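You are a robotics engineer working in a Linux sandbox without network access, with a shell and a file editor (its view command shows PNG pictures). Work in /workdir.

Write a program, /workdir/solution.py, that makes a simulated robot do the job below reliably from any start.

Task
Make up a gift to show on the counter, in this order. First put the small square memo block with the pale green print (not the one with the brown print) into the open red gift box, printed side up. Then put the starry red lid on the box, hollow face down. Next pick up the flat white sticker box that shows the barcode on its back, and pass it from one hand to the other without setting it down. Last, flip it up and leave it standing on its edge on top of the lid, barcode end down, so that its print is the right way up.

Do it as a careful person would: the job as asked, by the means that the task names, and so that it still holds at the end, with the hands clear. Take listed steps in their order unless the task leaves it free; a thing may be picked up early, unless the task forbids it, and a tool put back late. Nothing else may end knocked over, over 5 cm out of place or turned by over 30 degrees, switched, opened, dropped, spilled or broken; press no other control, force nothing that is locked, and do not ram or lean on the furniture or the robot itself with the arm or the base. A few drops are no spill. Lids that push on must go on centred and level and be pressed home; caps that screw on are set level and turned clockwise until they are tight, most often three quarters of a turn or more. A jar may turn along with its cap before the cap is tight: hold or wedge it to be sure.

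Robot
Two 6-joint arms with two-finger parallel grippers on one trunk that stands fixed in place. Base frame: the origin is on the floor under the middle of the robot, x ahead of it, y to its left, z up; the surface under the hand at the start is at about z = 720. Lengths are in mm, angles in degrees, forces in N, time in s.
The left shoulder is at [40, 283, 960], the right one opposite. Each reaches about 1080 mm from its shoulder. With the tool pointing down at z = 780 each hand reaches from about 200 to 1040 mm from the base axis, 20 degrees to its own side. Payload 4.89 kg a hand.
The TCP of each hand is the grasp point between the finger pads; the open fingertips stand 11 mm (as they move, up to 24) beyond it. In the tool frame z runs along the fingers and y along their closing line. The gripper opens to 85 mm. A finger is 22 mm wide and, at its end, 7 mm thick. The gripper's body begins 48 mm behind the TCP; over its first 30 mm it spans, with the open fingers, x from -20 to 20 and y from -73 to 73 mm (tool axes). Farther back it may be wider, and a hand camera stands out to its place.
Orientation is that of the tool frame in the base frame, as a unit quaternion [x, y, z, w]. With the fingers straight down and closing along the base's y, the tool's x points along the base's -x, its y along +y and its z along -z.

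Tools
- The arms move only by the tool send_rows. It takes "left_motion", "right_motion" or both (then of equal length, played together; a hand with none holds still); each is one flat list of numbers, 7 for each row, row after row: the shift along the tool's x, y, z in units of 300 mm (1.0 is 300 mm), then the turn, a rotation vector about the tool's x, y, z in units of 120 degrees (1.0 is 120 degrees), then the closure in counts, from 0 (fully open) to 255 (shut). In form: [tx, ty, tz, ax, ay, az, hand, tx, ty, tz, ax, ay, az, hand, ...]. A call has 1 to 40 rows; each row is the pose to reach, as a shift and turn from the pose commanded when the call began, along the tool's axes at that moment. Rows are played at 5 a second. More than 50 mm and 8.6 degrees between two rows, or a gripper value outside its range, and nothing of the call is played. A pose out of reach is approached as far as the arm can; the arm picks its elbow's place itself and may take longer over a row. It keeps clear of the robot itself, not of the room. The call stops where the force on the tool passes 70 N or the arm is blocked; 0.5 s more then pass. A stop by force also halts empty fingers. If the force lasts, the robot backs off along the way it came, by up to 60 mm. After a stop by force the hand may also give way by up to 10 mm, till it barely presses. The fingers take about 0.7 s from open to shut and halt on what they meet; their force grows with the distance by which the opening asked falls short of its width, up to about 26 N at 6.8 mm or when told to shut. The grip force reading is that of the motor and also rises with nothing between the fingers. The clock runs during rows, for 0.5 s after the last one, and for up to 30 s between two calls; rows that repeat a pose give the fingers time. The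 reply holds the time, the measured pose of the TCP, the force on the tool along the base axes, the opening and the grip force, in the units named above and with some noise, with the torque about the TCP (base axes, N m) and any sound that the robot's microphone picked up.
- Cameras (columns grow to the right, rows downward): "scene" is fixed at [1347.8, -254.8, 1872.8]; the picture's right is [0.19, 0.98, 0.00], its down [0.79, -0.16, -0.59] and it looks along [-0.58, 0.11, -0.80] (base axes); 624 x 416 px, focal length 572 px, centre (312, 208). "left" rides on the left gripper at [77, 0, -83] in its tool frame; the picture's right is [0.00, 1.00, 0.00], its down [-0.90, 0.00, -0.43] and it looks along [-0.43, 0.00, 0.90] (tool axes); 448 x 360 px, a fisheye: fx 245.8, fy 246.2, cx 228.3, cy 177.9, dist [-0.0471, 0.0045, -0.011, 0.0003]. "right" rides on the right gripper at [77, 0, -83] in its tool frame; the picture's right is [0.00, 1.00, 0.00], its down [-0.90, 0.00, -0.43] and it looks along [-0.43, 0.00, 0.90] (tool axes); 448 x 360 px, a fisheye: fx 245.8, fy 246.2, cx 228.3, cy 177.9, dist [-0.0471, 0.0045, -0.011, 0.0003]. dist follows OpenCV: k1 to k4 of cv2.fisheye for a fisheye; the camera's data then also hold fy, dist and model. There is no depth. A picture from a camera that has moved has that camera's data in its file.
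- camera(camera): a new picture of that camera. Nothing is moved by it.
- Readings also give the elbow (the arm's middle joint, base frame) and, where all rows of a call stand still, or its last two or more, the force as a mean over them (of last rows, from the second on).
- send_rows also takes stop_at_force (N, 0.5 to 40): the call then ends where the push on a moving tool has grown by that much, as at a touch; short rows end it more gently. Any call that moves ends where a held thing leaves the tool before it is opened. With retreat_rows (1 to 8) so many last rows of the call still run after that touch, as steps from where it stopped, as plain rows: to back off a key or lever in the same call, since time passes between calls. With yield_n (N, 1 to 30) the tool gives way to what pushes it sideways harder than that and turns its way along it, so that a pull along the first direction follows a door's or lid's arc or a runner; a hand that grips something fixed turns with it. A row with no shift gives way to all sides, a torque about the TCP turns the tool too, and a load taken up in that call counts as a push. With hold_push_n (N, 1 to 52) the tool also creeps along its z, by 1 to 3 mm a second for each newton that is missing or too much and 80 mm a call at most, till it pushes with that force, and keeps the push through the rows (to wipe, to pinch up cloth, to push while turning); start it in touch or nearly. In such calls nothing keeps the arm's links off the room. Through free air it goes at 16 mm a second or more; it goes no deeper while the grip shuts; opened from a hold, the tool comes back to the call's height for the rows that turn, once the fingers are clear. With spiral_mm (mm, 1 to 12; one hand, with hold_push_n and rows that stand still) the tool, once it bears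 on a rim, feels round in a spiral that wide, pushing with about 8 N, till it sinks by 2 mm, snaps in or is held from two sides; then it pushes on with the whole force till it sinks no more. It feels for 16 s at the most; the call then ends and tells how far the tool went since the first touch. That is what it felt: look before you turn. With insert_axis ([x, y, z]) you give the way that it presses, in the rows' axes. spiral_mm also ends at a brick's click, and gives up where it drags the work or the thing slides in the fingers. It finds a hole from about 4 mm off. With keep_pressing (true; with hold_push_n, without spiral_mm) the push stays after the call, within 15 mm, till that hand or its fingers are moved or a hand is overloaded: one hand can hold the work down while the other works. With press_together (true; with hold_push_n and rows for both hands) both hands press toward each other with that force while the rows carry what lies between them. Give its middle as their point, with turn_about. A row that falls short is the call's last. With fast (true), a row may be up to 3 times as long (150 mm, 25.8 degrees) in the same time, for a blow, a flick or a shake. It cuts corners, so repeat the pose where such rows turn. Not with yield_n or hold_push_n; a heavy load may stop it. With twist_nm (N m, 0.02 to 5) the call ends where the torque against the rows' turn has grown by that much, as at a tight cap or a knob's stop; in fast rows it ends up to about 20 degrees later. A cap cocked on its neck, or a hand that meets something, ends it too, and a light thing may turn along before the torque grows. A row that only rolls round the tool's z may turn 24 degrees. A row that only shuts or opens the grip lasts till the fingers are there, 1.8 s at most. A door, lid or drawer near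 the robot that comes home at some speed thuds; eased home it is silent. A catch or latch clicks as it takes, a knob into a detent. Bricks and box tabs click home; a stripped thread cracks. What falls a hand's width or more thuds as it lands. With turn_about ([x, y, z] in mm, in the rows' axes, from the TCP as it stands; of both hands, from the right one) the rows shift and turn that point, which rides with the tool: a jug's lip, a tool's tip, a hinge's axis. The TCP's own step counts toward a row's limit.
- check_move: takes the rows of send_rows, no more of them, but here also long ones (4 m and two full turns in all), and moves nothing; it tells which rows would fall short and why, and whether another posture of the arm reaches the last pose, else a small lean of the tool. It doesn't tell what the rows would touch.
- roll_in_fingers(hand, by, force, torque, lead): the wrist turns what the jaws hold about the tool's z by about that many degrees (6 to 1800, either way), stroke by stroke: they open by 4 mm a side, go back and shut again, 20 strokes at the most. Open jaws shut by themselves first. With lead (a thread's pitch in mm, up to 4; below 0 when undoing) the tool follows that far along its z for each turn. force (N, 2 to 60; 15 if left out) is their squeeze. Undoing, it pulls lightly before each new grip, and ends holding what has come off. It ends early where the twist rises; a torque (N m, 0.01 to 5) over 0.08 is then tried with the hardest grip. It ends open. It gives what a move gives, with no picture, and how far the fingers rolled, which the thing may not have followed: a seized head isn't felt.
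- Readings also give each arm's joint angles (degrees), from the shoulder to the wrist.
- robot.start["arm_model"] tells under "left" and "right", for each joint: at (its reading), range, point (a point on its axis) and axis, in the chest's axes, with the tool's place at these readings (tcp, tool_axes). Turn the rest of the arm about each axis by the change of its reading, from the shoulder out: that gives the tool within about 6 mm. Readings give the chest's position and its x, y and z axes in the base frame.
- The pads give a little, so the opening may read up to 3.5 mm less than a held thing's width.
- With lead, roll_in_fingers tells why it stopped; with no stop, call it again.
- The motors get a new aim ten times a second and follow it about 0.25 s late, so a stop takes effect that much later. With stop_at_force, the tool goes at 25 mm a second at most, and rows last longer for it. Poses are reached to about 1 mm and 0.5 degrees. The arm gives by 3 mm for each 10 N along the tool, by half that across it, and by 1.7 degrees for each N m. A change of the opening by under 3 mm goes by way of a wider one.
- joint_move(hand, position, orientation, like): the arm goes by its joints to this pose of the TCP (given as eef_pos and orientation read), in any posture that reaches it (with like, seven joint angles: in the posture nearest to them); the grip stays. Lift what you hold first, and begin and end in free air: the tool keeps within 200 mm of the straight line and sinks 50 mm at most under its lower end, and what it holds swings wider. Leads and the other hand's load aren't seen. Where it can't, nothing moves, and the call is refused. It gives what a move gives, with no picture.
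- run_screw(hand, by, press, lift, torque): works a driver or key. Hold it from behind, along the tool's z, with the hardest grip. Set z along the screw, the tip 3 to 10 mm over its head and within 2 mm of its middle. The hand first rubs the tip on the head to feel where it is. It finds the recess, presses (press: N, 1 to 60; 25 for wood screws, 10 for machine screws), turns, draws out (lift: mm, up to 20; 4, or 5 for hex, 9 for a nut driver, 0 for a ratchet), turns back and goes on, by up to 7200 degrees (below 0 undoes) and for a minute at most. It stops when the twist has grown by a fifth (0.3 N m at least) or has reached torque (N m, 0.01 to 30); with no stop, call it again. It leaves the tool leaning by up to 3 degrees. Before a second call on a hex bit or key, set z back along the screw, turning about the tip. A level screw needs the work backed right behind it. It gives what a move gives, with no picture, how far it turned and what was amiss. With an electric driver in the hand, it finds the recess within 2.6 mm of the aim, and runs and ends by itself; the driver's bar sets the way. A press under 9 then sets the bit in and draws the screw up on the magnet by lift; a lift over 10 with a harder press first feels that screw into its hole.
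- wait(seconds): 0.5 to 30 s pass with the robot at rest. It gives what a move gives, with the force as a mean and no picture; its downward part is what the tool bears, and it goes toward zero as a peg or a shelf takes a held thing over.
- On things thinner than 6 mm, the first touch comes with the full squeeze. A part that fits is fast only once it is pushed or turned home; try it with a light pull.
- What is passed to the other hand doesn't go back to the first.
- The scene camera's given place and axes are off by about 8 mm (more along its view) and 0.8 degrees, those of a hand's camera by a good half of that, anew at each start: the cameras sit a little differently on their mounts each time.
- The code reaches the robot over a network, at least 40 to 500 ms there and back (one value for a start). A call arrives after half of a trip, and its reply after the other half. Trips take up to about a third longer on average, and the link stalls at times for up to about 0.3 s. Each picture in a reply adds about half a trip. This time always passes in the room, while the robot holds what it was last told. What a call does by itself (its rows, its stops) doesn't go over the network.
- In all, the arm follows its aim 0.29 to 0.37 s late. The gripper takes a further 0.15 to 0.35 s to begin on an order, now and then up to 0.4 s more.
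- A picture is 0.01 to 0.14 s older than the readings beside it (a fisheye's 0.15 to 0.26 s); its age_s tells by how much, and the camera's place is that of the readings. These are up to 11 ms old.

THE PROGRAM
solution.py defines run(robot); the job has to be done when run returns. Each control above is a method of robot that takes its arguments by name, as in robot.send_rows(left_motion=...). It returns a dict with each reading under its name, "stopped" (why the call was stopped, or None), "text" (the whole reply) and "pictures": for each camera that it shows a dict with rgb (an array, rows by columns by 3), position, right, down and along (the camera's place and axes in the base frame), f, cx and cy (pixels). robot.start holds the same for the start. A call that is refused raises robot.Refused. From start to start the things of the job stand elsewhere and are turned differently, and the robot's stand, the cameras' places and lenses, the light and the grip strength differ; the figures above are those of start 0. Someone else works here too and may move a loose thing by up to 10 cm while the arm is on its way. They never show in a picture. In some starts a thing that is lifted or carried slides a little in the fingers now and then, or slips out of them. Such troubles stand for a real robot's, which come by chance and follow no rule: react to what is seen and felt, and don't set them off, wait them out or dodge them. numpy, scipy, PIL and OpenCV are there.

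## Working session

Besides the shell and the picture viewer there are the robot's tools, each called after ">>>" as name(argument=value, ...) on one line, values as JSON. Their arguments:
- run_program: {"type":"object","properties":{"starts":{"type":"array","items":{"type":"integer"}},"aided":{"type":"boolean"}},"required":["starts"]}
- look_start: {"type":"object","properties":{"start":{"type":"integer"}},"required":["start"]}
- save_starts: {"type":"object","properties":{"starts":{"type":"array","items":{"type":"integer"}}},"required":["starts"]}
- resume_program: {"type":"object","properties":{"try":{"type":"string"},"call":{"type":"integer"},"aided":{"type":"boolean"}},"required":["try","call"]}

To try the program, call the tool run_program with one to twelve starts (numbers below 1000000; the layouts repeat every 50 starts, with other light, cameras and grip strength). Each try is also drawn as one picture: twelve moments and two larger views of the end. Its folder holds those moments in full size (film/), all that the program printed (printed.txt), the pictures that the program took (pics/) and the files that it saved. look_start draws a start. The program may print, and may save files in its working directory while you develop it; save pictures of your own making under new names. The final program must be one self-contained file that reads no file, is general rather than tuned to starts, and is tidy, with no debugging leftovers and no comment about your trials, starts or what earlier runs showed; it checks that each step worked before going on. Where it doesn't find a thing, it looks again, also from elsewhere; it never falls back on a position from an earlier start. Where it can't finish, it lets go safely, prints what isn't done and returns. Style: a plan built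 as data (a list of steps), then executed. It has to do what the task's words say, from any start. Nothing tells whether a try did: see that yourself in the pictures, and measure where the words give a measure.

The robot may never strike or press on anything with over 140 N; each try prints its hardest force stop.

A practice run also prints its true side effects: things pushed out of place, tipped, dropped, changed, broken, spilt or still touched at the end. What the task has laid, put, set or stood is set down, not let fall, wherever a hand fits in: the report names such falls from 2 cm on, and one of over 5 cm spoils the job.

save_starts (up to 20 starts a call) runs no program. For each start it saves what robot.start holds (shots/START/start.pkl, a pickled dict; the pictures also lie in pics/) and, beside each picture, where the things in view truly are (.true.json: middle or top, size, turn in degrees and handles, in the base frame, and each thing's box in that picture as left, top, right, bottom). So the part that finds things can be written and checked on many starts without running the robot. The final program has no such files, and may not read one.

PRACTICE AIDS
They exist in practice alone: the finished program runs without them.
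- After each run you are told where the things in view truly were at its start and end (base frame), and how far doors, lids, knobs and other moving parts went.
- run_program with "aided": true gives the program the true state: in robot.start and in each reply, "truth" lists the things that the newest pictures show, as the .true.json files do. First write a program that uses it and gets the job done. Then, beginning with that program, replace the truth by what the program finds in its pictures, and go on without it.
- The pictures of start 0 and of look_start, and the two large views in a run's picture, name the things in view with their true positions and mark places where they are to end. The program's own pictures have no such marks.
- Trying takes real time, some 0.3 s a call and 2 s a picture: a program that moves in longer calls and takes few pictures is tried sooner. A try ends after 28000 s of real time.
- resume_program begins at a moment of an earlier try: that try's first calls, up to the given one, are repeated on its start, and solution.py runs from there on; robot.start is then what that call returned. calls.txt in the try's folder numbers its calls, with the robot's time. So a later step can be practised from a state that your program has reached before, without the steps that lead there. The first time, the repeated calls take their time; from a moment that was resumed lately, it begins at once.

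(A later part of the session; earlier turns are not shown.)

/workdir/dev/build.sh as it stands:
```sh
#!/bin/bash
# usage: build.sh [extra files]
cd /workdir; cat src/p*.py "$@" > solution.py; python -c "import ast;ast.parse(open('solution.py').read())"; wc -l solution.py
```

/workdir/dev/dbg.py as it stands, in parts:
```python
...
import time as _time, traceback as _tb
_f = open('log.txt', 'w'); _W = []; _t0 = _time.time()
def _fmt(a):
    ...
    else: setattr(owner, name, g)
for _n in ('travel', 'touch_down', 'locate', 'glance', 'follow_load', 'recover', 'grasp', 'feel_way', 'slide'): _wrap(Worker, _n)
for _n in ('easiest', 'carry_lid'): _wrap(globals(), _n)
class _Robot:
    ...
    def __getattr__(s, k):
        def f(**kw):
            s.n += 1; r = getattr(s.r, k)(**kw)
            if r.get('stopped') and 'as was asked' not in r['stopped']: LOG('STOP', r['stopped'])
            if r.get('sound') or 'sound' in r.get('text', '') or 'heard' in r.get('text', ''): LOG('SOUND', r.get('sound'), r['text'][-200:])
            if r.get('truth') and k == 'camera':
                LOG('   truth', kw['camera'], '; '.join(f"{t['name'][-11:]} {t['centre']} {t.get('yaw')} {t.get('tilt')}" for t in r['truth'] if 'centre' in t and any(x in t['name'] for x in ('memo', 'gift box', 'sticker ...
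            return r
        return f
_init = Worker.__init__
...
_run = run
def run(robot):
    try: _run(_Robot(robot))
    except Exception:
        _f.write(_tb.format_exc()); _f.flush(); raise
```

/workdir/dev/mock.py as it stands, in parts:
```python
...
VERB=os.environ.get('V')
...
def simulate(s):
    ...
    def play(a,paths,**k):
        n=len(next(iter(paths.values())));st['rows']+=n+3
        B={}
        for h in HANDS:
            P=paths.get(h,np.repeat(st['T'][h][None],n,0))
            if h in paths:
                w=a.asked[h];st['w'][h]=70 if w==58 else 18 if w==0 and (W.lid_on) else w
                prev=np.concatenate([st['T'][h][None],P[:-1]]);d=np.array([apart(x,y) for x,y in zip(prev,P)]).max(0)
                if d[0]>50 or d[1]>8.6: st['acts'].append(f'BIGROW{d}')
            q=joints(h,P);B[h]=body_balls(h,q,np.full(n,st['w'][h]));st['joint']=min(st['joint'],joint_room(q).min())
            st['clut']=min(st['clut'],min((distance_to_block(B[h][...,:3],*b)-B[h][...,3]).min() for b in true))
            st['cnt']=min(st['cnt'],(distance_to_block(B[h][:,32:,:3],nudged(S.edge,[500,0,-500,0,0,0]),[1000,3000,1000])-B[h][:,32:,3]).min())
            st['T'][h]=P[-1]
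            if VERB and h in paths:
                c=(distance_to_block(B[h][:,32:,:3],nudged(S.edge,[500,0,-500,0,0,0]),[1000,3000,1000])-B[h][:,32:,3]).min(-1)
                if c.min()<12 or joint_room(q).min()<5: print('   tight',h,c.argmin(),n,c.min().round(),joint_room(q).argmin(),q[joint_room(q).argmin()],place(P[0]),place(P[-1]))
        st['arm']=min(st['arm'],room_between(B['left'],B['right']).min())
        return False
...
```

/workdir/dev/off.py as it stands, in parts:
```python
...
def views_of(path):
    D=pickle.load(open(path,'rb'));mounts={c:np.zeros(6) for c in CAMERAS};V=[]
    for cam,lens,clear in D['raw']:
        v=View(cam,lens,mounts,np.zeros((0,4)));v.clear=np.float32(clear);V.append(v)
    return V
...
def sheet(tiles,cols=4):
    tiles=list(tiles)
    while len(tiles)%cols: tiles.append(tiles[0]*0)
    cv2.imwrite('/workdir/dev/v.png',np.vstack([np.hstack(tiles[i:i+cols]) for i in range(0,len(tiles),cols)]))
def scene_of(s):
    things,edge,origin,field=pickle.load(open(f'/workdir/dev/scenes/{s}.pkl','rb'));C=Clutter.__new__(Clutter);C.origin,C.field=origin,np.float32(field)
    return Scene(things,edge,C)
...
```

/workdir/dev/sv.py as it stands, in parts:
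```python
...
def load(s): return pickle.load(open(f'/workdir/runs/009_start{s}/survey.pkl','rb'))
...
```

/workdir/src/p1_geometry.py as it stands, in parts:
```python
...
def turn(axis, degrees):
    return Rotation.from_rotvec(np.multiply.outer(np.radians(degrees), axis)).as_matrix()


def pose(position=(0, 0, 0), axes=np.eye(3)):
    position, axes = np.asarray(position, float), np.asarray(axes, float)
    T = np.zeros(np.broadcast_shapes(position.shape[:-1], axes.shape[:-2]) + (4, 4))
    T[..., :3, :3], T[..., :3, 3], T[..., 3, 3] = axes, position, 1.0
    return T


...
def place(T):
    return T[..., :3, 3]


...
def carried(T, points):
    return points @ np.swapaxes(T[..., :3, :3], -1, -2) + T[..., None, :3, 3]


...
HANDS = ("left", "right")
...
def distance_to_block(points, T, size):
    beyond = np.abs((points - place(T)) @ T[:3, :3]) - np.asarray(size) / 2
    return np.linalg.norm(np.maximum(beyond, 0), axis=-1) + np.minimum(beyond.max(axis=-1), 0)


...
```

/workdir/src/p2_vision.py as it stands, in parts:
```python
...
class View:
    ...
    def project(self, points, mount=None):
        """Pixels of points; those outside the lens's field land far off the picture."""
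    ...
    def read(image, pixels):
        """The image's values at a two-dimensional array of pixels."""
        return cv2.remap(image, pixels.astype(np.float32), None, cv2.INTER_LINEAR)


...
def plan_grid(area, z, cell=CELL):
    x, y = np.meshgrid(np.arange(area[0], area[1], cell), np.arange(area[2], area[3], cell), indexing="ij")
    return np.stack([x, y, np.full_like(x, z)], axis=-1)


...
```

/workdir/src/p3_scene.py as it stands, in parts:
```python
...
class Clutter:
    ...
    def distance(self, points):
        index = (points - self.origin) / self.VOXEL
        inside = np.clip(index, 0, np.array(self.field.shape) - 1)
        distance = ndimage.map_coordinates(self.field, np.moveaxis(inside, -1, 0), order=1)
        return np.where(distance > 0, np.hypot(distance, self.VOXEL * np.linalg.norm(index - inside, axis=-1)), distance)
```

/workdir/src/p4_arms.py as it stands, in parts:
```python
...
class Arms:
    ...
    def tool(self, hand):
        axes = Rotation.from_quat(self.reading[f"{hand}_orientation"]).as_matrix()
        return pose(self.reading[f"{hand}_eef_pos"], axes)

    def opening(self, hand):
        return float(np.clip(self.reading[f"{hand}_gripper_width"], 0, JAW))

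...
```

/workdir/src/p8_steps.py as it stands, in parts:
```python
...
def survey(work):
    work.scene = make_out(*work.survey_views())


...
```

```bash
cd /workdir; python - <<'E'
def sub(f,a,b,n=1):
    s=open(f).read();assert s.count(a)>=1,(f,a);open(f,'w').write(s.replace(a,b) if n==0 else s.replace(a,b,n))
sub('dev/mock.py',"            if VERB and h in paths:\n","""            if VERB and h in paths:
                D=np.array([distance_to_block(B[h][...,:3],*b)-B[h][...,3] for b in true]);i=np.unravel_index(D.argmin(),D.shape)
                if D.min()<8: print('   clutter',h,D.min().round(),np.array(i),n,B[h][i[1:]],S.clutter.distance(B[h][i[1:]][None,:3])-B[h][i[1:]][3],place(P[0]),place(P[-1]))
""")
E
export OMP_NUM_THREADS=1 OPENBLAS_NUM_THREADS=1; (V=1 python dev/mock.py 9 13 > /tmp/a 2>&1 & V=1 python dev/mock.py 10 11 > /tmp/b 2>&1; wait); cat /tmp/a /tmp/b | sed 's/array//g' | grep 'clutter\|OK'
```

```text
   clutter left -3.0 [ 2 14 54] 15 [608.1 406.9 830.   46. ] [22.2] [ 676.7  -88.9 1126.8] [723.4  49.5 930. ]
   clutter left -1.0 [ 2  0 54] 16 [609.3 405.4 830.   46. ] [23.2] [724.2  48.1 930. ] [756.3  -6.6 930. ]
9 OK t230 cpu71 clut-3 cnt29 arm0.8 jnt1 mem-putr:0.6 lid-putN:1.2 lid-pressr:0.1 sti-slidel:4.8 sti-pinchr:1.1 sti-pass:1.1 sti-pass:1.1 sti-putl:0.0
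   clutter right 5.0 [ 0  5 18] 6 [ 843.8 -300.1  792.1   12. ] [6.8] [ 853.8 -269.9  819.7] [ 853.8 -269.9  778.4]
   clutter right 1.0 [ 0  8 24] 9 [ 829.5 -333.4  793.5   14. ] [0.4] [ 853.8 -269.9  777. ] [ 853.8 -269.9  748.4]
   clutter right 2.0 [ 0  0 24] 5 [ 829.3 -332.6  793.5   14. ] [0.9] [ 853.5 -269.1  748.4] [ 851.7 -262.7  748.4]
   clutter right 4.0 [ 0  0 24] 8 [ 827.5 -326.2  793.5   14. ] [5.7] [ 851.7 -262.7  748.4] [ 851.7 -262.7  748.4]
   clutter right 5.0 [ 0  0 24] 10 [ 827.5 -326.2  797.2   14. ] [5.7] [ 851.7 -262.7  752.2] [ 851.7 -262.7  785.9]
   clutter left 7.0 [ 2  8 54] 9 [ 645.8  399.5 1008.1   46. ] [-31.9] [789.9 182.3 813.1] [789.9 182.3 806.9]
   clutter left -1.0 [ 2  5 54] 6 [ 645.8  399.5 1000.1   46. ] [-33.2] [789.9 182.3 805.5] [789.9 182.3 798.9]
   clutter left -2.0 [ 2  2 54] 3 [645.8 399.5 999.1  46. ] [-33.2] [789.9 182.3 798.5] [789.9 182.3 797.9]
   clutter left -8.0 [ 2  7 54] 8 [645.8 399.5 992.6  46. ] [-35.4] [789.9 182.3 797. ] [789.9 182.3 791.4]
   clutter left -8.0 [ 2  0 54] 6 [645.7 400.3 992.6  46. ] [-36.1] [789.9 183.2 791.4] [790.6 193.2 791.4]
   clutter left -4.0 [ 2  0 54] 8 [644.  409.1 997.2  46. ] [-42.6] [790.6 193.2 795.6] [790.6 193.2 866.4]
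   clutter left -7.0 [ 2 31 36] 38 [567.4 396.6 849.   20. ] [40.6] [640.4 181.7 757. ] [577.8 348.4 757. ]
   clutter left 1.0 [ 2  0 36] 5 [558.7 419.9 851.2  20. ] [34.8] [577.8 348.4 759.2] [577.8 348.4 777. ]
   clutter left 1.0 [ 2  3 36] 6 [558.7 419.9 936.6  20. ] [18.3] [577.8 348.4 784.5] [577.8 348.4 867. ]
13 OK t300 cpu63 clut-8 cnt16 arm0.7 jnt6 mem-putr:1.0 lid-shiftN:7.9 lid-putN:19.5 lid-pressl:0.1 sti-slidel:5.0 sti-pinchr:0.8 sti-pass:1.1 sti-pass:1.1 sti-putl:0.0
   clutter left -4.0 [ 2 37 34] 38 [616.2 391.9 872.   20. ] [36.3] [690.4 181.7 757. ] [627.8 348.4 757. ]
   clutter left -4.0 [ 2  1 34] 5 [616.2 391.9 878.6  20. ] [34.3] [627.8 348.4 759.2] [627.8 348.4 777. ]
   clutter left -4.0 [ 2  2 34] 6 [616.2 391.9 937.   20. ] [24.1] [627.8 348.4 784.5] [627.8 348.4 867. ]
10 OK t333 cpu101 clut-4 cnt18 arm0.8 jnt9 mem-putl:0.8 lid-slider:8.2 lid-shiftN:5.9 lid-putN:1.2 lid-pressl:0.2 sti-slidel:4.3 sti-pinchr:0.1 sti-pass:1.2 sti-pass:1.2 sti-putl:0.1
   clutter left -4.0 [ 2 37 34] 38 [516.2 391.9 872.   20. ] [37.9] [590.4 181.7 757. ] [527.8 348.4 757. ]
   clutter left -4.0 [ 2  1 34] 5 [516.2 391.9 878.6  20. ] [36.2] [527.8 348.4 759.2] [527.8 348.4 777. ]
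   clutter left -4.0 [ 2  0 34] 6 [516.2 391.9 899.5  20. ] [31.3] [527.8 348.4 784.5] [527.8 348.4 867. ]
11 OK t230 cpu40 clut-4 cnt21 arm1.1 jnt3 mem-putr:0.6 lid-put:0.0 lid-pressr:0.1 sti-slidel:4.9 sti-pinchl:0.7 sti-pass:1.5 sti-pass:1.5 sti-putr:0.0
```

```bash
cd /workdir; python - <<'E'
exec(open('/workdir/dev/off.py').read())
V=views_of('runs/010_start11/survey.pkl');V[0].mounts.update(pickle.load(open('dev/scenes/m11.pkl','rb')))
S=scene_of(11);tiles=[]
T=pose([680,615,835],turn(Z,90));sz=np.array([430,300,230])/2
for v in [V[0],V[2],V[6],V[8]]:
    im=cv2.resize(np.uint8(v.rgb)[...,::-1],None,fx=1.5,fy=1.5).copy()
    for a,b,c in ((0,1,2),(1,0,2),(2,0,1)):
        for s1,s2 in product((-1,1),repeat=2):
            p=np.zeros((60,3));p[:,a]=np.linspace(-sz[a],sz[a],60);p[:,b]=s1*sz[b];p[:,c]=s2*sz[c]
            for u in v.project(carried(T,p))*1.5: cv2.circle(im,tuple(np.int32(u.clip(-999,999))),1,(255,0,255),-1)
    g=plan_grid((450,900,330,700),940,3.0).reshape(-1,3);d=S.clutter.distance(g)
    for u in v.project(g[abs(d)<1.5])*1.5: cv2.circle(im,tuple(np.int32(u.clip(-999,999))),1,(0,255,255),-1)
    tiles.append(im)
sheet(tiles,2)
E
```

```text
(no output)
```

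View /workdir/dev/v.png

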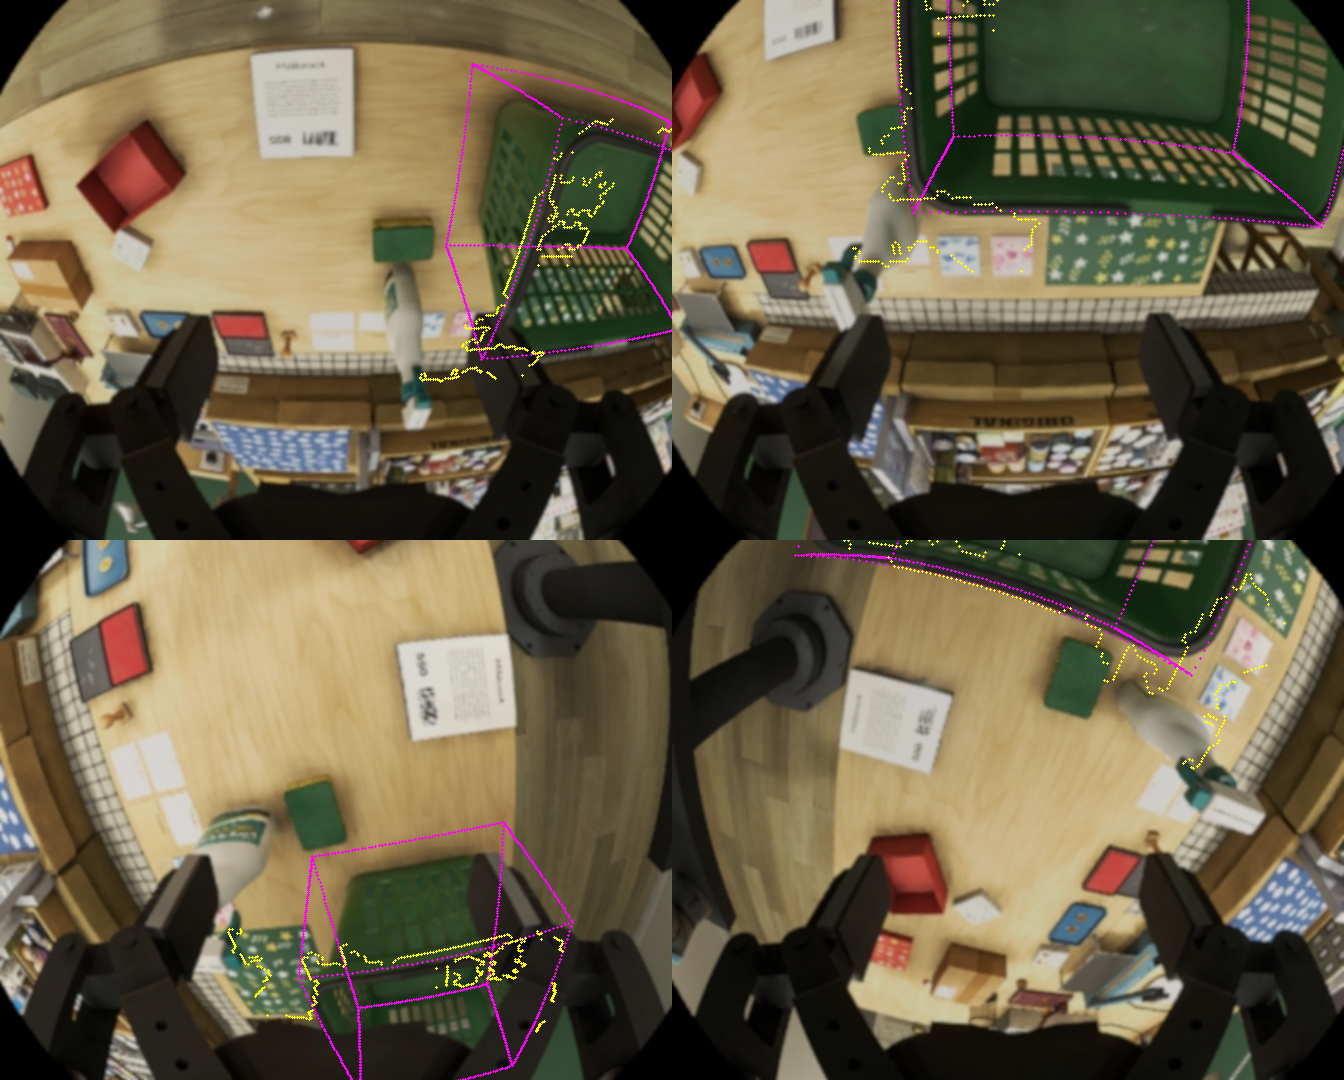

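```bash
cd /workdir; python - <<'E'
def sub(f,a,b,n=1):
    s=open(f).read();assert s.count(a)>=1,(f,a);open(f,'w').write(s.replace(a,b) if n==0 else s.replace(a,b,n))
sub('dev/dbg.py',"            s.n += 1; r = getattr(s.r, k)(**kw)\n","""            s.n += 1; r = getattr(s.r, k)(**kw)
            if k == 'camera':
                _pk.dump((s.n, kw['camera'], r['pictures'][kw['camera']], r.get('truth'), _W[0].arms.reading['time'], {c: m.copy() for c, m in _W[0].arms.mounts.items()}, {h: (_W[0].arms.tool(h), _W[0].arms.opening(h)) for h in HANDS}, dict(_W[0].loads), dict(_W[0].scene.things) if _W[0].scene else None), _p); _p.flush()
            else:
                _g.write(f"#{s.n} {r['time']} {k} { {a: (len(b) // 7 if 'motion' in a else b) for a, b in kw.items()} } " + ' | '.join(f"{r[h + '_eef_pos']} F{r[h + '_contact_force']} M{r[h + '_moment']} w{r[h + '_gripper_width']} q{r[h + '_joint angles']}" for h in HANDS) + f" {r.get('stopped') or ''}\\n"); _g.flush()
""")
sub('dev/dbg.py',"_f = open(","import pickle as _pk\n_p = open('pics.pkl', 'wb'); _g = open('rows.txt', 'w')\n_f = open(")
sub('dev/dbg.py',"'feel_way', 'slide')","'feel_way', 'slide', 'confirm', 'find_lost')")
sub('dev/dbg.py',"def run(robot):","""_mo = make_out
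def make_out(*a):
    S = _mo(*a); _pk.dump((S.things, S.edge, S.clutter.origin, np.float16(S.clutter.field)), open('scene.pkl', 'wb')); return S
def run(robot):""")
E
dev/build.sh dev/dbg.py; df -h /workdir | tail -1
```

```text
1933 solution.py
/dev/vda        252G  1.9G   80G   3% /
```

>>> run_program(starts=[0,6,2], aided=true)

```text
start 0: the program ran to its end; ended at 907 s after 434 calls; force stops 0; side effects: gift lid was dropped, not set down; gift box lid was let fall 8 cm into its place; picture: runs/013_start0/film.png
truly, at the start (base frame, mm): memo block middle [860.0, 27.0, 731.0], turned 90.0 degrees; red gift box top [753.0, 30.0, 721.0], turned 93.0 degrees; gift box lid middle [637.0, -379.0, 730.0], turned -119.0 degrees; red gift box middle [753.0, 30.0, 750.0], turned 93.0 degrees; winter sticker box middle [641.0, 230.0, 729.0], turned -90.0 degrees; shopping basket right handle middle [731.0, 503.0, 954.0], turned to 90.0 degrees (shut 90.0, open -12.0); spray bottle trigger middle [928.0, 375.0, 945.0], turned to -0.0 degrees (shut 0.0, open 20.0); sponge middle [855.0, 370.0, 736.0]; parcel middle [910.0, -370.0, 755.0], turned -93.0 degrees; spray bottle middle [965.0, 375.0, 855.0], turned 0.0 degrees
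truly, at the end (base frame, mm): memo block middle [753.0, 31.0, 735.0], turned -77.0 degrees; red gift box top [753.0, 30.0, 721.0], turned 93.0 degrees; gift box lid middle [736.0, -17.0, 784.0], turned -87.0 degrees; red gift box middle [753.0, 30.0, 750.0], turned 93.0 degrees; winter sticker box middle [641.0, 230.0, 729.0], turned -90.0 degrees; shopping basket right handle middle [731.0, 503.0, 954.0], turned to 90.0 degrees (shut 90.0, open -12.0)
truly, parts that move: shopping basket right handle turns from 90 (shut) to -12 (open) degrees: 90 at the start, 90 to 90 on the way, 90 at the end; spray bottle trigger turns from 0 (shut) to 20 (open) degrees: -0 at the start, -0 to -0 on the way, -0 at the end; shopping basket left handle turns from 90 (shut) to -12 (open) degrees: 90 at the start, 90 to 90 on the way, 90 at the end
put the lid on the gift box: the lid slipped from between the hands
put the lid on the gift box: the lid is not found
put the lid on the gift box: the lid is not found
put the lid on the gift box: the lid is not found
put the lid on the gift box: the lid is not found
put the lid on the gift box: the lid is not found
put the lid on the gift box: the lid is not found
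put the lid on the gift box: the lid is not found
put the lid on the gift box: the lid is not found
put the lid on the gift box: the lid is not found
Not done: put the lid on the gift box; press the lid home; pick up the sticker box; pass the sticker box to the other hand; stand the sticker box on the lid

start 6: the program ran to its end; ended at 416 s after 183 calls; force stops 0; side effects: none; picture: runs/013_start6/film.png
truly, at the start (base frame, mm): memo block middle [789.0, 192.0, 731.0], turned -28.0 degrees; red gift box top [637.0, 111.0, 721.0], turned 94.0 degrees; gift box lid middle [651.0, -222.0, 730.0], turned -105.0 degrees; red gift box middle [637.0, 111.0, 750.0], turned 94.0 degrees; winter sticker box middle [591.0, 280.0, 729.0], turned -90.0 degrees; shopping basket right handle middle [681.0, 553.0, 954.0], turned to 90.0 degrees (shut 90.0, open -12.0); spray bottle trigger middle [878.0, 425.0, 945.0], turned to -0.0 degrees (shut 0.0, open 20.0); parcel middle [860.0, -320.0, 755.0], turned -93.0 degrees; sponge middle [805.0, 420.0, 736.0]; shopping basket middle [680.0, 715.0, 835.0], turned -90.0 degrees
truly, at the end (base frame, mm): gift box lid middle [636.0, 112.0, 772.0], turned -86.0 degrees; red gift box middle [637.0, 112.0, 750.0], turned 94.0 degrees; winter sticker box middle [611.0, 110.0, 856.0], turned 95.0 degrees; shopping basket right handle middle [681.0, 553.0, 954.0], turned to 90.0 degrees (shut 90.0, open -12.0)
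truly, parts that move: shopping basket right handle turns from 90 (shut) to -12 (open) degrees: 90 at the start, 90 to 90 on the way, 90 at the end; spray bottle trigger turns from 0 (shut) to 20 (open) degrees: -0 at the start, -0 to -0 on the way, -0 at the end; shopping basket left handle turns from 90 (shut) to -12 (open) degrees: 90 at the start, 90 to 90 on the way, 90 at the end
The gift is made up.

start 2: the program ran to its end; ended at 1003 s after 436 calls; force stops 0; side effects: none; picture: runs/013_start2/film.png
truly, at the start (base frame, mm): memo block middle [735.0, 53.0, 731.0], turned 124.0 degrees; red gift box top [887.0, 171.0, 721.0], turned -121.0 degrees; gift box lid middle [749.0, -109.0, 730.0], turned -105.0 degrees; red gift box middle [887.0, 171.0, 750.0], turned -121.0 degrees; winter sticker box middle [691.0, 280.0, 729.0], turned -90.0 degrees; shopping basket right handle middle [781.0, 553.0, 954.0], turned to 90.0 degrees (shut 90.0, open -12.0); parcel middle [960.0, -320.0, 755.0], turned -93.0 degrees; shopping basket middle [780.0, 715.0, 835.0], turned -90.0 degrees; spray bottle trigger middle [978.0, 425.0, 945.0], turned to -0.0 degrees (shut 0.0, open 20.0); sponge middle [905.0, 420.0, 736.0]; marker pen middle [932.0, -475.0, 729.0], turned -15.0 degrees; spray bottle middle [1015.0, 425.0, 855.0], turned 0.0 degrees; shopping basket left handle middle [781.0, 877.0, 954.0], turned to 90.0 degrees (shut 90.0, open -12.0); pen pot middle [1050.0, -478.0, 769.0], turned -90.0 degrees
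truly, at the end (base frame, mm): gift box lid middle [887.0, 175.0, 781.0], turned -121.0 degrees; red gift box middle [887.0, 170.0, 750.0], turned -121.0 degrees; winter sticker box middle [691.0, 280.0, 729.0], turned -90.0 degrees; shopping basket right handle middle [781.0, 553.0, 954.0], turned to 90.0 degrees (shut 90.0, open -12.0)
truly, parts that move: shopping basket right handle turns from 90 (shut) to -12 (open) degrees: 90 at the start, 90 to 90 on the way, 90 at the end; spray bottle trigger turns from 0 (shut) to 20 (open) degrees: -0 at the start, -0 to -0 on the way, -0 at the end; shopping basket left handle turns from 90 (shut) to -12 (open) degrees: 90 at the start, 90 to 90 on the way, 90 at the end
put the lid on the gift box: the lid slipped from between the hands
put the lid on the gift box: the lid is not found
put the lid on the gift box: the lid is not found
put the lid on the gift box: the lid is not found
put the lid on the gift box: the lid is not found
put the lid on the gift box: the lid is not found
put the lid on the gift box: the lid is not found
put the lid on the gift box: the lid is not found
put the lid on the gift box: the lid is not found
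put the lid on the gift box: the lid is not found
Not done: put the lid on the gift box; press the lid home; pick up the sticker box; pass the sticker box to the other hand; stand the sticker box on the lid
```

```bash
cd /workdir; for s in 0 2; do echo == $s; grep -v truth runs/013_start$s/log.txt | sed -n '/bring the lid/,/recover/p' | cut -c1-300; done; echo; grep -v truth runs/013_start6/log.txt | sed -n '/squeezed/,$p' | cut -c1-260
```

```text
== 0
 142.3 #59 r293 easiest bring the lid to the box -> Move(1.05,put,lid,{'left': ('[[99.6, 5.6, 20.9] h90.0 z[-0.24, -0.25, -0.94]]', 0.0), 'right': ('[[-101.7, 0.0, 7.7] h-0.0 z[0.44, -0.0, -0.9]]', 85.0)},[[752.1, 30.0, 772.0] h93.4 z[0.0, 0.0, 1.0]])
 150.9 #60 r302 travel  right [[587.2, -468.4, 812.7] h61.0 z[0.21, 0.38, -0.9]] 85.00 -> None
 157.6 #61 r312 travel  left [[679.9, -289.6, 825.9] h151.0 z[0.1, -0.33, -0.94]] 0.00 -> None
 158.9 #65 r319 locate  lid [left,right] -> True [[636.9, -379.1, 730.0] h60.9 z[0.0, 0.0, 1.0]]
 158.9 #65 r319 glance  lid [left,right] -> True
 164.7 #67 r326 feel_way  {left:[[680.4, -289.4, 750.9] h150.9 z[0.1, -0.33, -0.94]],right:[[587.4, -468.0, 737.7] h60.9 z[0.21, 0.38, -0.9]]} -> None
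 165.9 #70 r331 confirm  lid [left,right] -> None
 171.0 #72 r339 squeezed [[-5.9, -1.2, -0.1, -0.2, -0.3, 0.2],[8.3, -0.8, -0.1, -0.2, 0.5, -0.4]]
 178.1 #75 r353 carry_lid  [[638.3, -378.6, 805.0] h60.9 z[0.0, 0.0, 1.0]] -> None
 194.8 #81 r386 carry_lid  [[695.2, -174.3, 805.0] h77.1 z[0.0, 0.0, 1.0]] -> None
 209.1 #86 r416 !! carry_lid  [[752.1, 30.0, 805.0] h93.4 z[0.0, 0.0, 1.0]] -> the lid slipped from between the hands
 217.8 #90 r432 recover  -> None
== 2
 148.6 #59 r312 easiest bring the lid to the box -> Move(22.71,put,lid,{'left': ('[[99.6, 5.6, 20.9] h90.0 z[-0.24, -0.25, -0.94]]', 0.0), 'right': ('[[-101.7, 0.0, 7.7] h-0.0 z[0.44, -0.0, -0.9]]', 85.0)},[[886.0, 170.9, 772.0] h59.2 z[0.0, 0.0, 1.0]])
 166.2 #60 r332 travel  right [[723.3, -207.6, 812.7] h75.4 z[0.11, 0.42, -0.9]] 85.00 -> None
 172.0 #61 r341 travel  left [[768.7, -11.4, 825.9] h165.4 z[0.18, -0.3, -0.94]] 0.00 -> None
 173.3 #65 r349 locate  lid [left,right] -> True [[749.6, -109.0, 730.0] h75.3 z[0.0, 0.0, 1.0]]
 173.3 #65 r349 glance  lid [left,right] -> True
 179.6 #67 r356 feel_way  {left:[[769.4, -11.3, 750.9] h165.3 z[0.18, -0.3, -0.94]],right:[[723.9, -207.4, 737.7] h75.3 z[0.11, 0.42, -0.9]]} -> None
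 180.9 #70 r362 confirm  lid [left,right] -> None
 186.4 #72 r370 squeezed [[-5.3, -1.4, -1.0, 0.0, -0.7, 0.4],[8.8, -0.1, -1.3, 0.2, 0.3, -0.1]]
 197.9 #76 r393 carry_lid  [[750.8, -107.6, 865.0] h75.5 z[0.0, 0.0, 1.0]] -> None
 211.4 #81 r423 carry_lid  [[818.4, 31.7, 865.0] h67.3 z[0.0, 0.0, 1.0]] -> None
 224.9 #86 r452 carry_lid  [[886.0, 170.9, 865.0] h59.2 z[0.0, 0.0, 1.0]] -> None
 230.6 #88 r464 !! carry_lid  [[886.0, 170.9, 800.0] h59.2 z[0.0, 0.0, 1.0]] -> the lid slipped from between the hands
 239.7 #92 r477 recover  -> None

 161.7 #73 r327 squeezed [[-8.4, -0.2, -0.6, 0.3, -0.4, 0.1],[8.8, -1.1, 0.1, -0.0, 0.5, -0.0]]
 168.5 #76 r339 carry_lid  [[652.3, -220.6, 805.0] h74.7 z[0.0, 0.0, 1.0]] -> None
 181.6 #81 r362 carry_lid  [[644.3, -54.0, 805.0] h84.6 z[0.0, 0.0, 1.0]] -> None
 194.5 #86 r385 carry_lid  [[636.2, 112.6, 805.0] h94.6 z[0.0, 0.0, 1.0]] -> None
 195.8 #87 r388 carry_lid  [[636.2, 112.6, 800.0] h94.6 z[0.0, 0.0, 1.0]] -> None
 196.9 #90 r393 in hand [-0.0, -0.2, -0.0, 0.0, -0.0, 0.0] fit(s=0.81,f=10,n=100)
 200.2 #93 r400 carry_lid  [[636.2, 112.6, 794.0] h94.6 z[0.0, 0.0, 1.0]] 2 -> None
 201.6 #94 r403 carry_lid  [[636.2, 112.6, 793.0] h94.6 z[0.0, 0.0, 1.0]] 1 -> None
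 205.3 #96 r409 carry_lid  [[636.2, 112.6, 786.0] h94.6 z[0.0, 0.0, 1.0]] 1 -> None
 206.5 #97 r411 rim [0.3, -0.7, 0.1, 86.3, 7.1, -56.1] [0.2, 0.4, 13.8, -0.0, 0.4, 0.0]
 208.4 #98 r415 carry_lid  [[636.2, 112.6, 778.0] h94.6 z[0.0, 0.0, 1.0]] 2 -> None
 209.8 #99 r418 carry_lid  [[636.2, 112.6, 777.0] h94.6 z[0.0, 0.0, 1.0]] 1 -> None
 213.3 #101 r425 carry_lid  [[636.2, 112.6, 770.5] h94.6 z[0.0, 0.0, 1.0]] 1 -> None
 214.5 #102 r427 lay [-1.4, -0.0, 6.2, 437.7, 90.3, 3.0]
 219.8 #108 r440 locate  lid [left,right] -> True [[636.2, 113.9, 772.0] h94.4 z[0.0, 0.0, 1.0]]
 219.8 #108 r440 glance  lid [left,right] -> True
 219.8 #108 r440 lid on [1.3, -0.0, 0.0, 0.0, 0.0, -0.2]
 219.8 #108 r440 ===== press the lid home {gift box:[[636.2, 113.9, 750.0] h94.4 z[0.0, 0.0, 1.0]],sticker box:[[590.4, 280.3, 729.0] h-0.0 z[0.0, 0.0, 1.0]],lid:[[636.2, 113.9, 772.0] h94.4 z[0.0, 0.0, 1.0]]}
 219.8 #108 r440 find_lost  -> None
 219.8 #108 r440 easiest press the lid -> Move(0.06,press,lid,{'left': ('[[0.0, 0.0, 29.0] h180.0 z[0.0, 0.0, -1.0]]', 60.0)},[[636.2, 113.9, 772.0] h94.4 z[0.0, 0.0, 1.0]])
 225.6 #109 r447 travel  right [[430.0, -400.0, 1080.0] h180.0 z[0.0, 0.0, -1.0]] 85.00 -> None
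 228.7 #110 r453 travel  left [[636.2, 113.9, 911.0] h-85.6 z[0.0, 0.0, -1.0]] 60.00 -> None
 229.7 #113 r457 locate  lid [left] -> True [[636.1, 113.9, 772.0] h94.1 z[0.0, 0.0, 1.0]]
 229.7 #113 r457 glance  lid [left] -> True
 236.6 #116 r466 touch_down  left [[636.1, 113.9, 801.0] h-85.9 z[0.0, 0.0, -1.0]] 22 -> None
 238.9 #117 r471 proud -2.07
 238.9 #118 r473 STOP stopped in row 5 (left hand): the held thing left the tool; the commanded pose is now the measured one
 244.4 #120 r479 ===== pick up the sticker box {gift box:[[636.1, 113.9, 750.0] h94.1 z[0.0, 0.0, 1.0]],sticker box:[[590.4, 280.3, 729.0] h-0.0 z[0.0, 0.0, 1.0]],lid:[[636.1, 113.9, 772.0] h94.1 z[0.0, 0.0, 1.0]]}
 244.4 #120 r479 find_lost  -> None
 244.4 #120 r481 easiest take the sticker box -> Move(4.12,slide,sticker box,{'left': ('[[0.0, 0.0, 28.0] h-60.0 z[0.0, 0.0, -1.0]]', 60.0)},[[531.0, 400.3, 729.0] h-0.0 z[0.0, 0.0, 1.0]])
 250.2 #121 r489 travel  left [[590.4, 280.3, 867.0] h-60.0 z[0.0, 0.0, -1.0]] 60.00 -> None
 251.3 #124 r492 locate  sticker box [left] -> True [[590.7, 280.8, 729.0] h0.0 z[0.0, 0.0, 1.0]]
 251.3 #124 r492 glance  sticker box [left] -> True
 257.9 #127 r498 touch_down  left [[590.7, 280.8, 757.0] h-60.0 z[0.0, 0.0, -1.0]] 8 -> None
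 259.0 #129 r502 confirm  sticker box [left] -> None
 270.8 #135 r520 locate  sticker box [left] -> True [[531.6, 400.1, 729.0] h-0.2 z[0.0, 0.0, 1.0]]
 270.8 #135 r520 glance  sticker box [left] -> True
 270.8 #135 r520 slide  Move(4.12,slide,sticker box,{'left': ('[[0.0, 0.0, 28.0] h-60.0 z[0.0, 0.0, -1.0]]', 60.0)},[[531.0, 400.3, 729.0] h-0.0 z[0.0, 0.0, 1.0]]) -> None
 270.8 #135 r520 find_lost  -> None
 270.8 #135 r522 easiest take the sticker box -> Move(0.46,pinch,sticker box,{'left': ('[[-42.0, 53.5, 0.0] h-150.0 z[0.5, -0.87, 0.0]]', 44.0)},[[531.6, 400.1, 729.0] h-0.2 z[0.0, 0.0, 1.0]])
 281.7 #136 r534 travel  left [[457.5, 510.1, 729.0] h-150.2 z[0.5, -0.87, 0.0]] 44.00 -> None
 288.0 #137 r542 travel  right [[597.1, 286.7, 931.2] h120.0 z[-0.25, 0.43, -0.87]] 85.00 -> None
 289.1 #140 r547 locate  sticker box [right] -> True [[531.6, 399.7, 729.0] h-0.2 z[0.0, 0.0, 1.0]]
 289.1 #140 r547 glance  sticker box [right] -> True
 295.7 #141 r555 travel  right [[430.0, -400.0, 1080.0] h180.0 z[0.0, 0.0, -1.0]] 85.00 -> None
 300.6 #143 r559 feel_way  {left:[[489.8, 453.3, 729.0] h-150.2 z[0.5, -0.87, 0.0]]} -> None
 303.9 #145 r564 grasp  left sticker box [[531.6, 399.7, 729.0] h-0.2 z[0.0, 0.0, 1.0]] -> None
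 306.3 #146 r568 ===== pass the sticker box to the other hand {gift box:[[636.1, 113.9, 750.0] h94.1 z[0.0, 0.0, 1.0]],lid:[[636.1, 113.9, 772.0] h94.1 z[0.0, 0.0, 1.0]]}
 306.3 #146 r568 find_lost  -> None
 306.3 #146 r573 easiest pass the sticker box -> Move(1.34,pass,sticker box,{'left': ('[[-43.3, 53.4, 0.4] h-149.8 z[0.5, -0.86, 0.0]]', 44.0), 'right': ('[[-59.0, 0.0, 0.0] h-90.0 z[1.0, -0.0, 0.0]]', 44.0)},[[750.0, 50.0, 930.0] h60.0 z[0.0, 0.0, 1.0]])
 324.4 #148 r605 travel  left [[682.1, 39.2, 930.4] h-89.8 z[1.0, 0.0, 0.0]] -> None
 330.7 #149 r615 travel  right [[650.1, 133.5, 1130.3] h-40.0 z[0.38, -0.32, -0.87]] 85.00 -> None
 331.8 #151 r619 follow_load  left [right] -> True
 331.8 #151 r620 easiest pass the sticker box -> Move(1.36,pass,sticker box,{'left': ('[[-43.7, 54.5, 0.4] h-149.8 z[0.5, -0.86, 0.0]]', 44.0), 'right': ('[[-59.0, 0.0, 0.0] h-90.0 z[1.0, -0.0, 0.0]]', 44.0)},[[751.7, 49.4, 927.7] h59.8 z[0.0, -0.01, 1.0]])
 338.4 #152 r631 travel  right [[689.3, -57.7, 927.2] h-30.2 z[0.5, 0.86, 0.0]] 44.00 -> None
 342.3 #153 r637 feel_way  {right:[[722.0, -1.6, 927.5] h-30.2 z[0.5, 0.86, 0.0]]} -> None
 345.7 #155 r643 grasp  right sticker box [[751.6, 50.1, 927.7] h60.3 z[0.0, -0.01, 1.0]] -> None
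 349.6 #157 r649 ===== stand the sticker box on the lid {gift box:[[636.1, 113.9, 750.0] h94.1 z[0.0, 0.0, 1.0]],lid:[[636.1, 113.9, 772.0] h94.1 z[0.0, 0.0, 1.0]]}
 349.6 #157 r649 find_lost  -> None
 357.8 #158 r666 travel  left [[430.0, 400.0, 1080.0] h180.0 z[0.0, 0.0, -1.0]] 85.00 -> None
 357.8 #158 r666 easiest stand the sticker box -> Move(0.00,put,sticker box,{'right': ('[[-59.3, -0.3, -0.1] h-90.2 z[1.0, -0.0, 0.0]]', 44.0)},[[636.1, 113.9, 856.0] h-175.9 z[-1.0, -0.07, 0.0]])
 371.8 #160 r695 travel  right [[636.2, 114.2, 960.3] h94.2 z[-0.0, 0.0, -1.0]] -> None
 376.1 #161 r705 travel  left [[466.4, 113.9, 1040.4] h180.0 z[0.71, 0.0, -0.71]] 85.00 -> None
 377.2 #164 r711 locate  lid [left] -> True [[611.3, 110.7, 772.0] h94.7 z[0.0, 0.0, 1.0]]
 377.2 #164 r711 glance  lid [left] -> False
 377.2 #164 r711 find_lost  -> None
 382.6 #165 r722 travel  left [[430.0, 400.0, 1080.0] h180.0 z[0.0, 0.0, -1.0]] 85.00 -> None
 382.6 #165 r722 easiest stand the sticker box -> Move(0.00,put,sticker box,{'right': ('[[-59.3, -0.3, -0.1] h-90.2 z[1.0, -0.0, 0.0]]', 44.0)},[[611.3, 110.7, 856.0] h-175.3 z[-1.0, -0.08, 0.0]])
 386.0 #166 r729 travel  right [[611.4, 111.0, 960.3] h94.7 z[-0.0, 0.0, -1.0]] -> None
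 390.7 #167 r739 travel  left [[441.6, 110.7, 1040.4] h180.0 z[0.71, 0.0, -0.71]] 85.00 -> None
 391.8 #170 r744 locate  lid [left] -> True [[608.3, 110.6, 772.0] h94.8 z[0.0, 0.0, 1.0]]
 391.8 #170 r744 glance  lid [left] -> True
 393.2 #172 r748 follow_load  right [left] -> True
 393.2 #172 r748 upright seen True [-1.2, -0.2, -0.0, 0.1, -0.1, -0.5]
 399.4 #175 r758 touch_down  right [[611.3, 111.3, 914.8] h94.7 z[-0.0, -0.0, -1.0]] 20 -> None
 409.2 #178 r772 travel  right [[430.0, -400.0, 1080.0] h180.0 z[0.0, 0.0, -1.0]] 85.00 -> None
 410.3 #182 r779 stands [-0.4, -0.4, 0.1, 0.6, -0.7, -0.3] fit(s=0.83,f=78,n=236) [fit(s=0.83,f=27,n=94),fit(s=0.81,f=15,n=48),fit(s=0.85,f=36,n=94)]
 410.3 #182 r779 ===== take the hands away {gift box:[[608.3, 110.6, 750.0] h94.8 z[0.0, 0.0, 1.0]],lid:[[608.3, 110.6, 772.0] h94.8 z[0.0, 0.0, 1.0]],sticker box:[[611.4, 110.5, 856.7] h-165.0 z[-1.0, -0.08, 0.0]]}
 410.3 #182 r779 find_lost  -> None
 415.6 #183 r786 travel  left [[430.0, 400.0, 1080.0] h180.0 z[0.0, 0.0, -1.0]] 85.00 -> None
```

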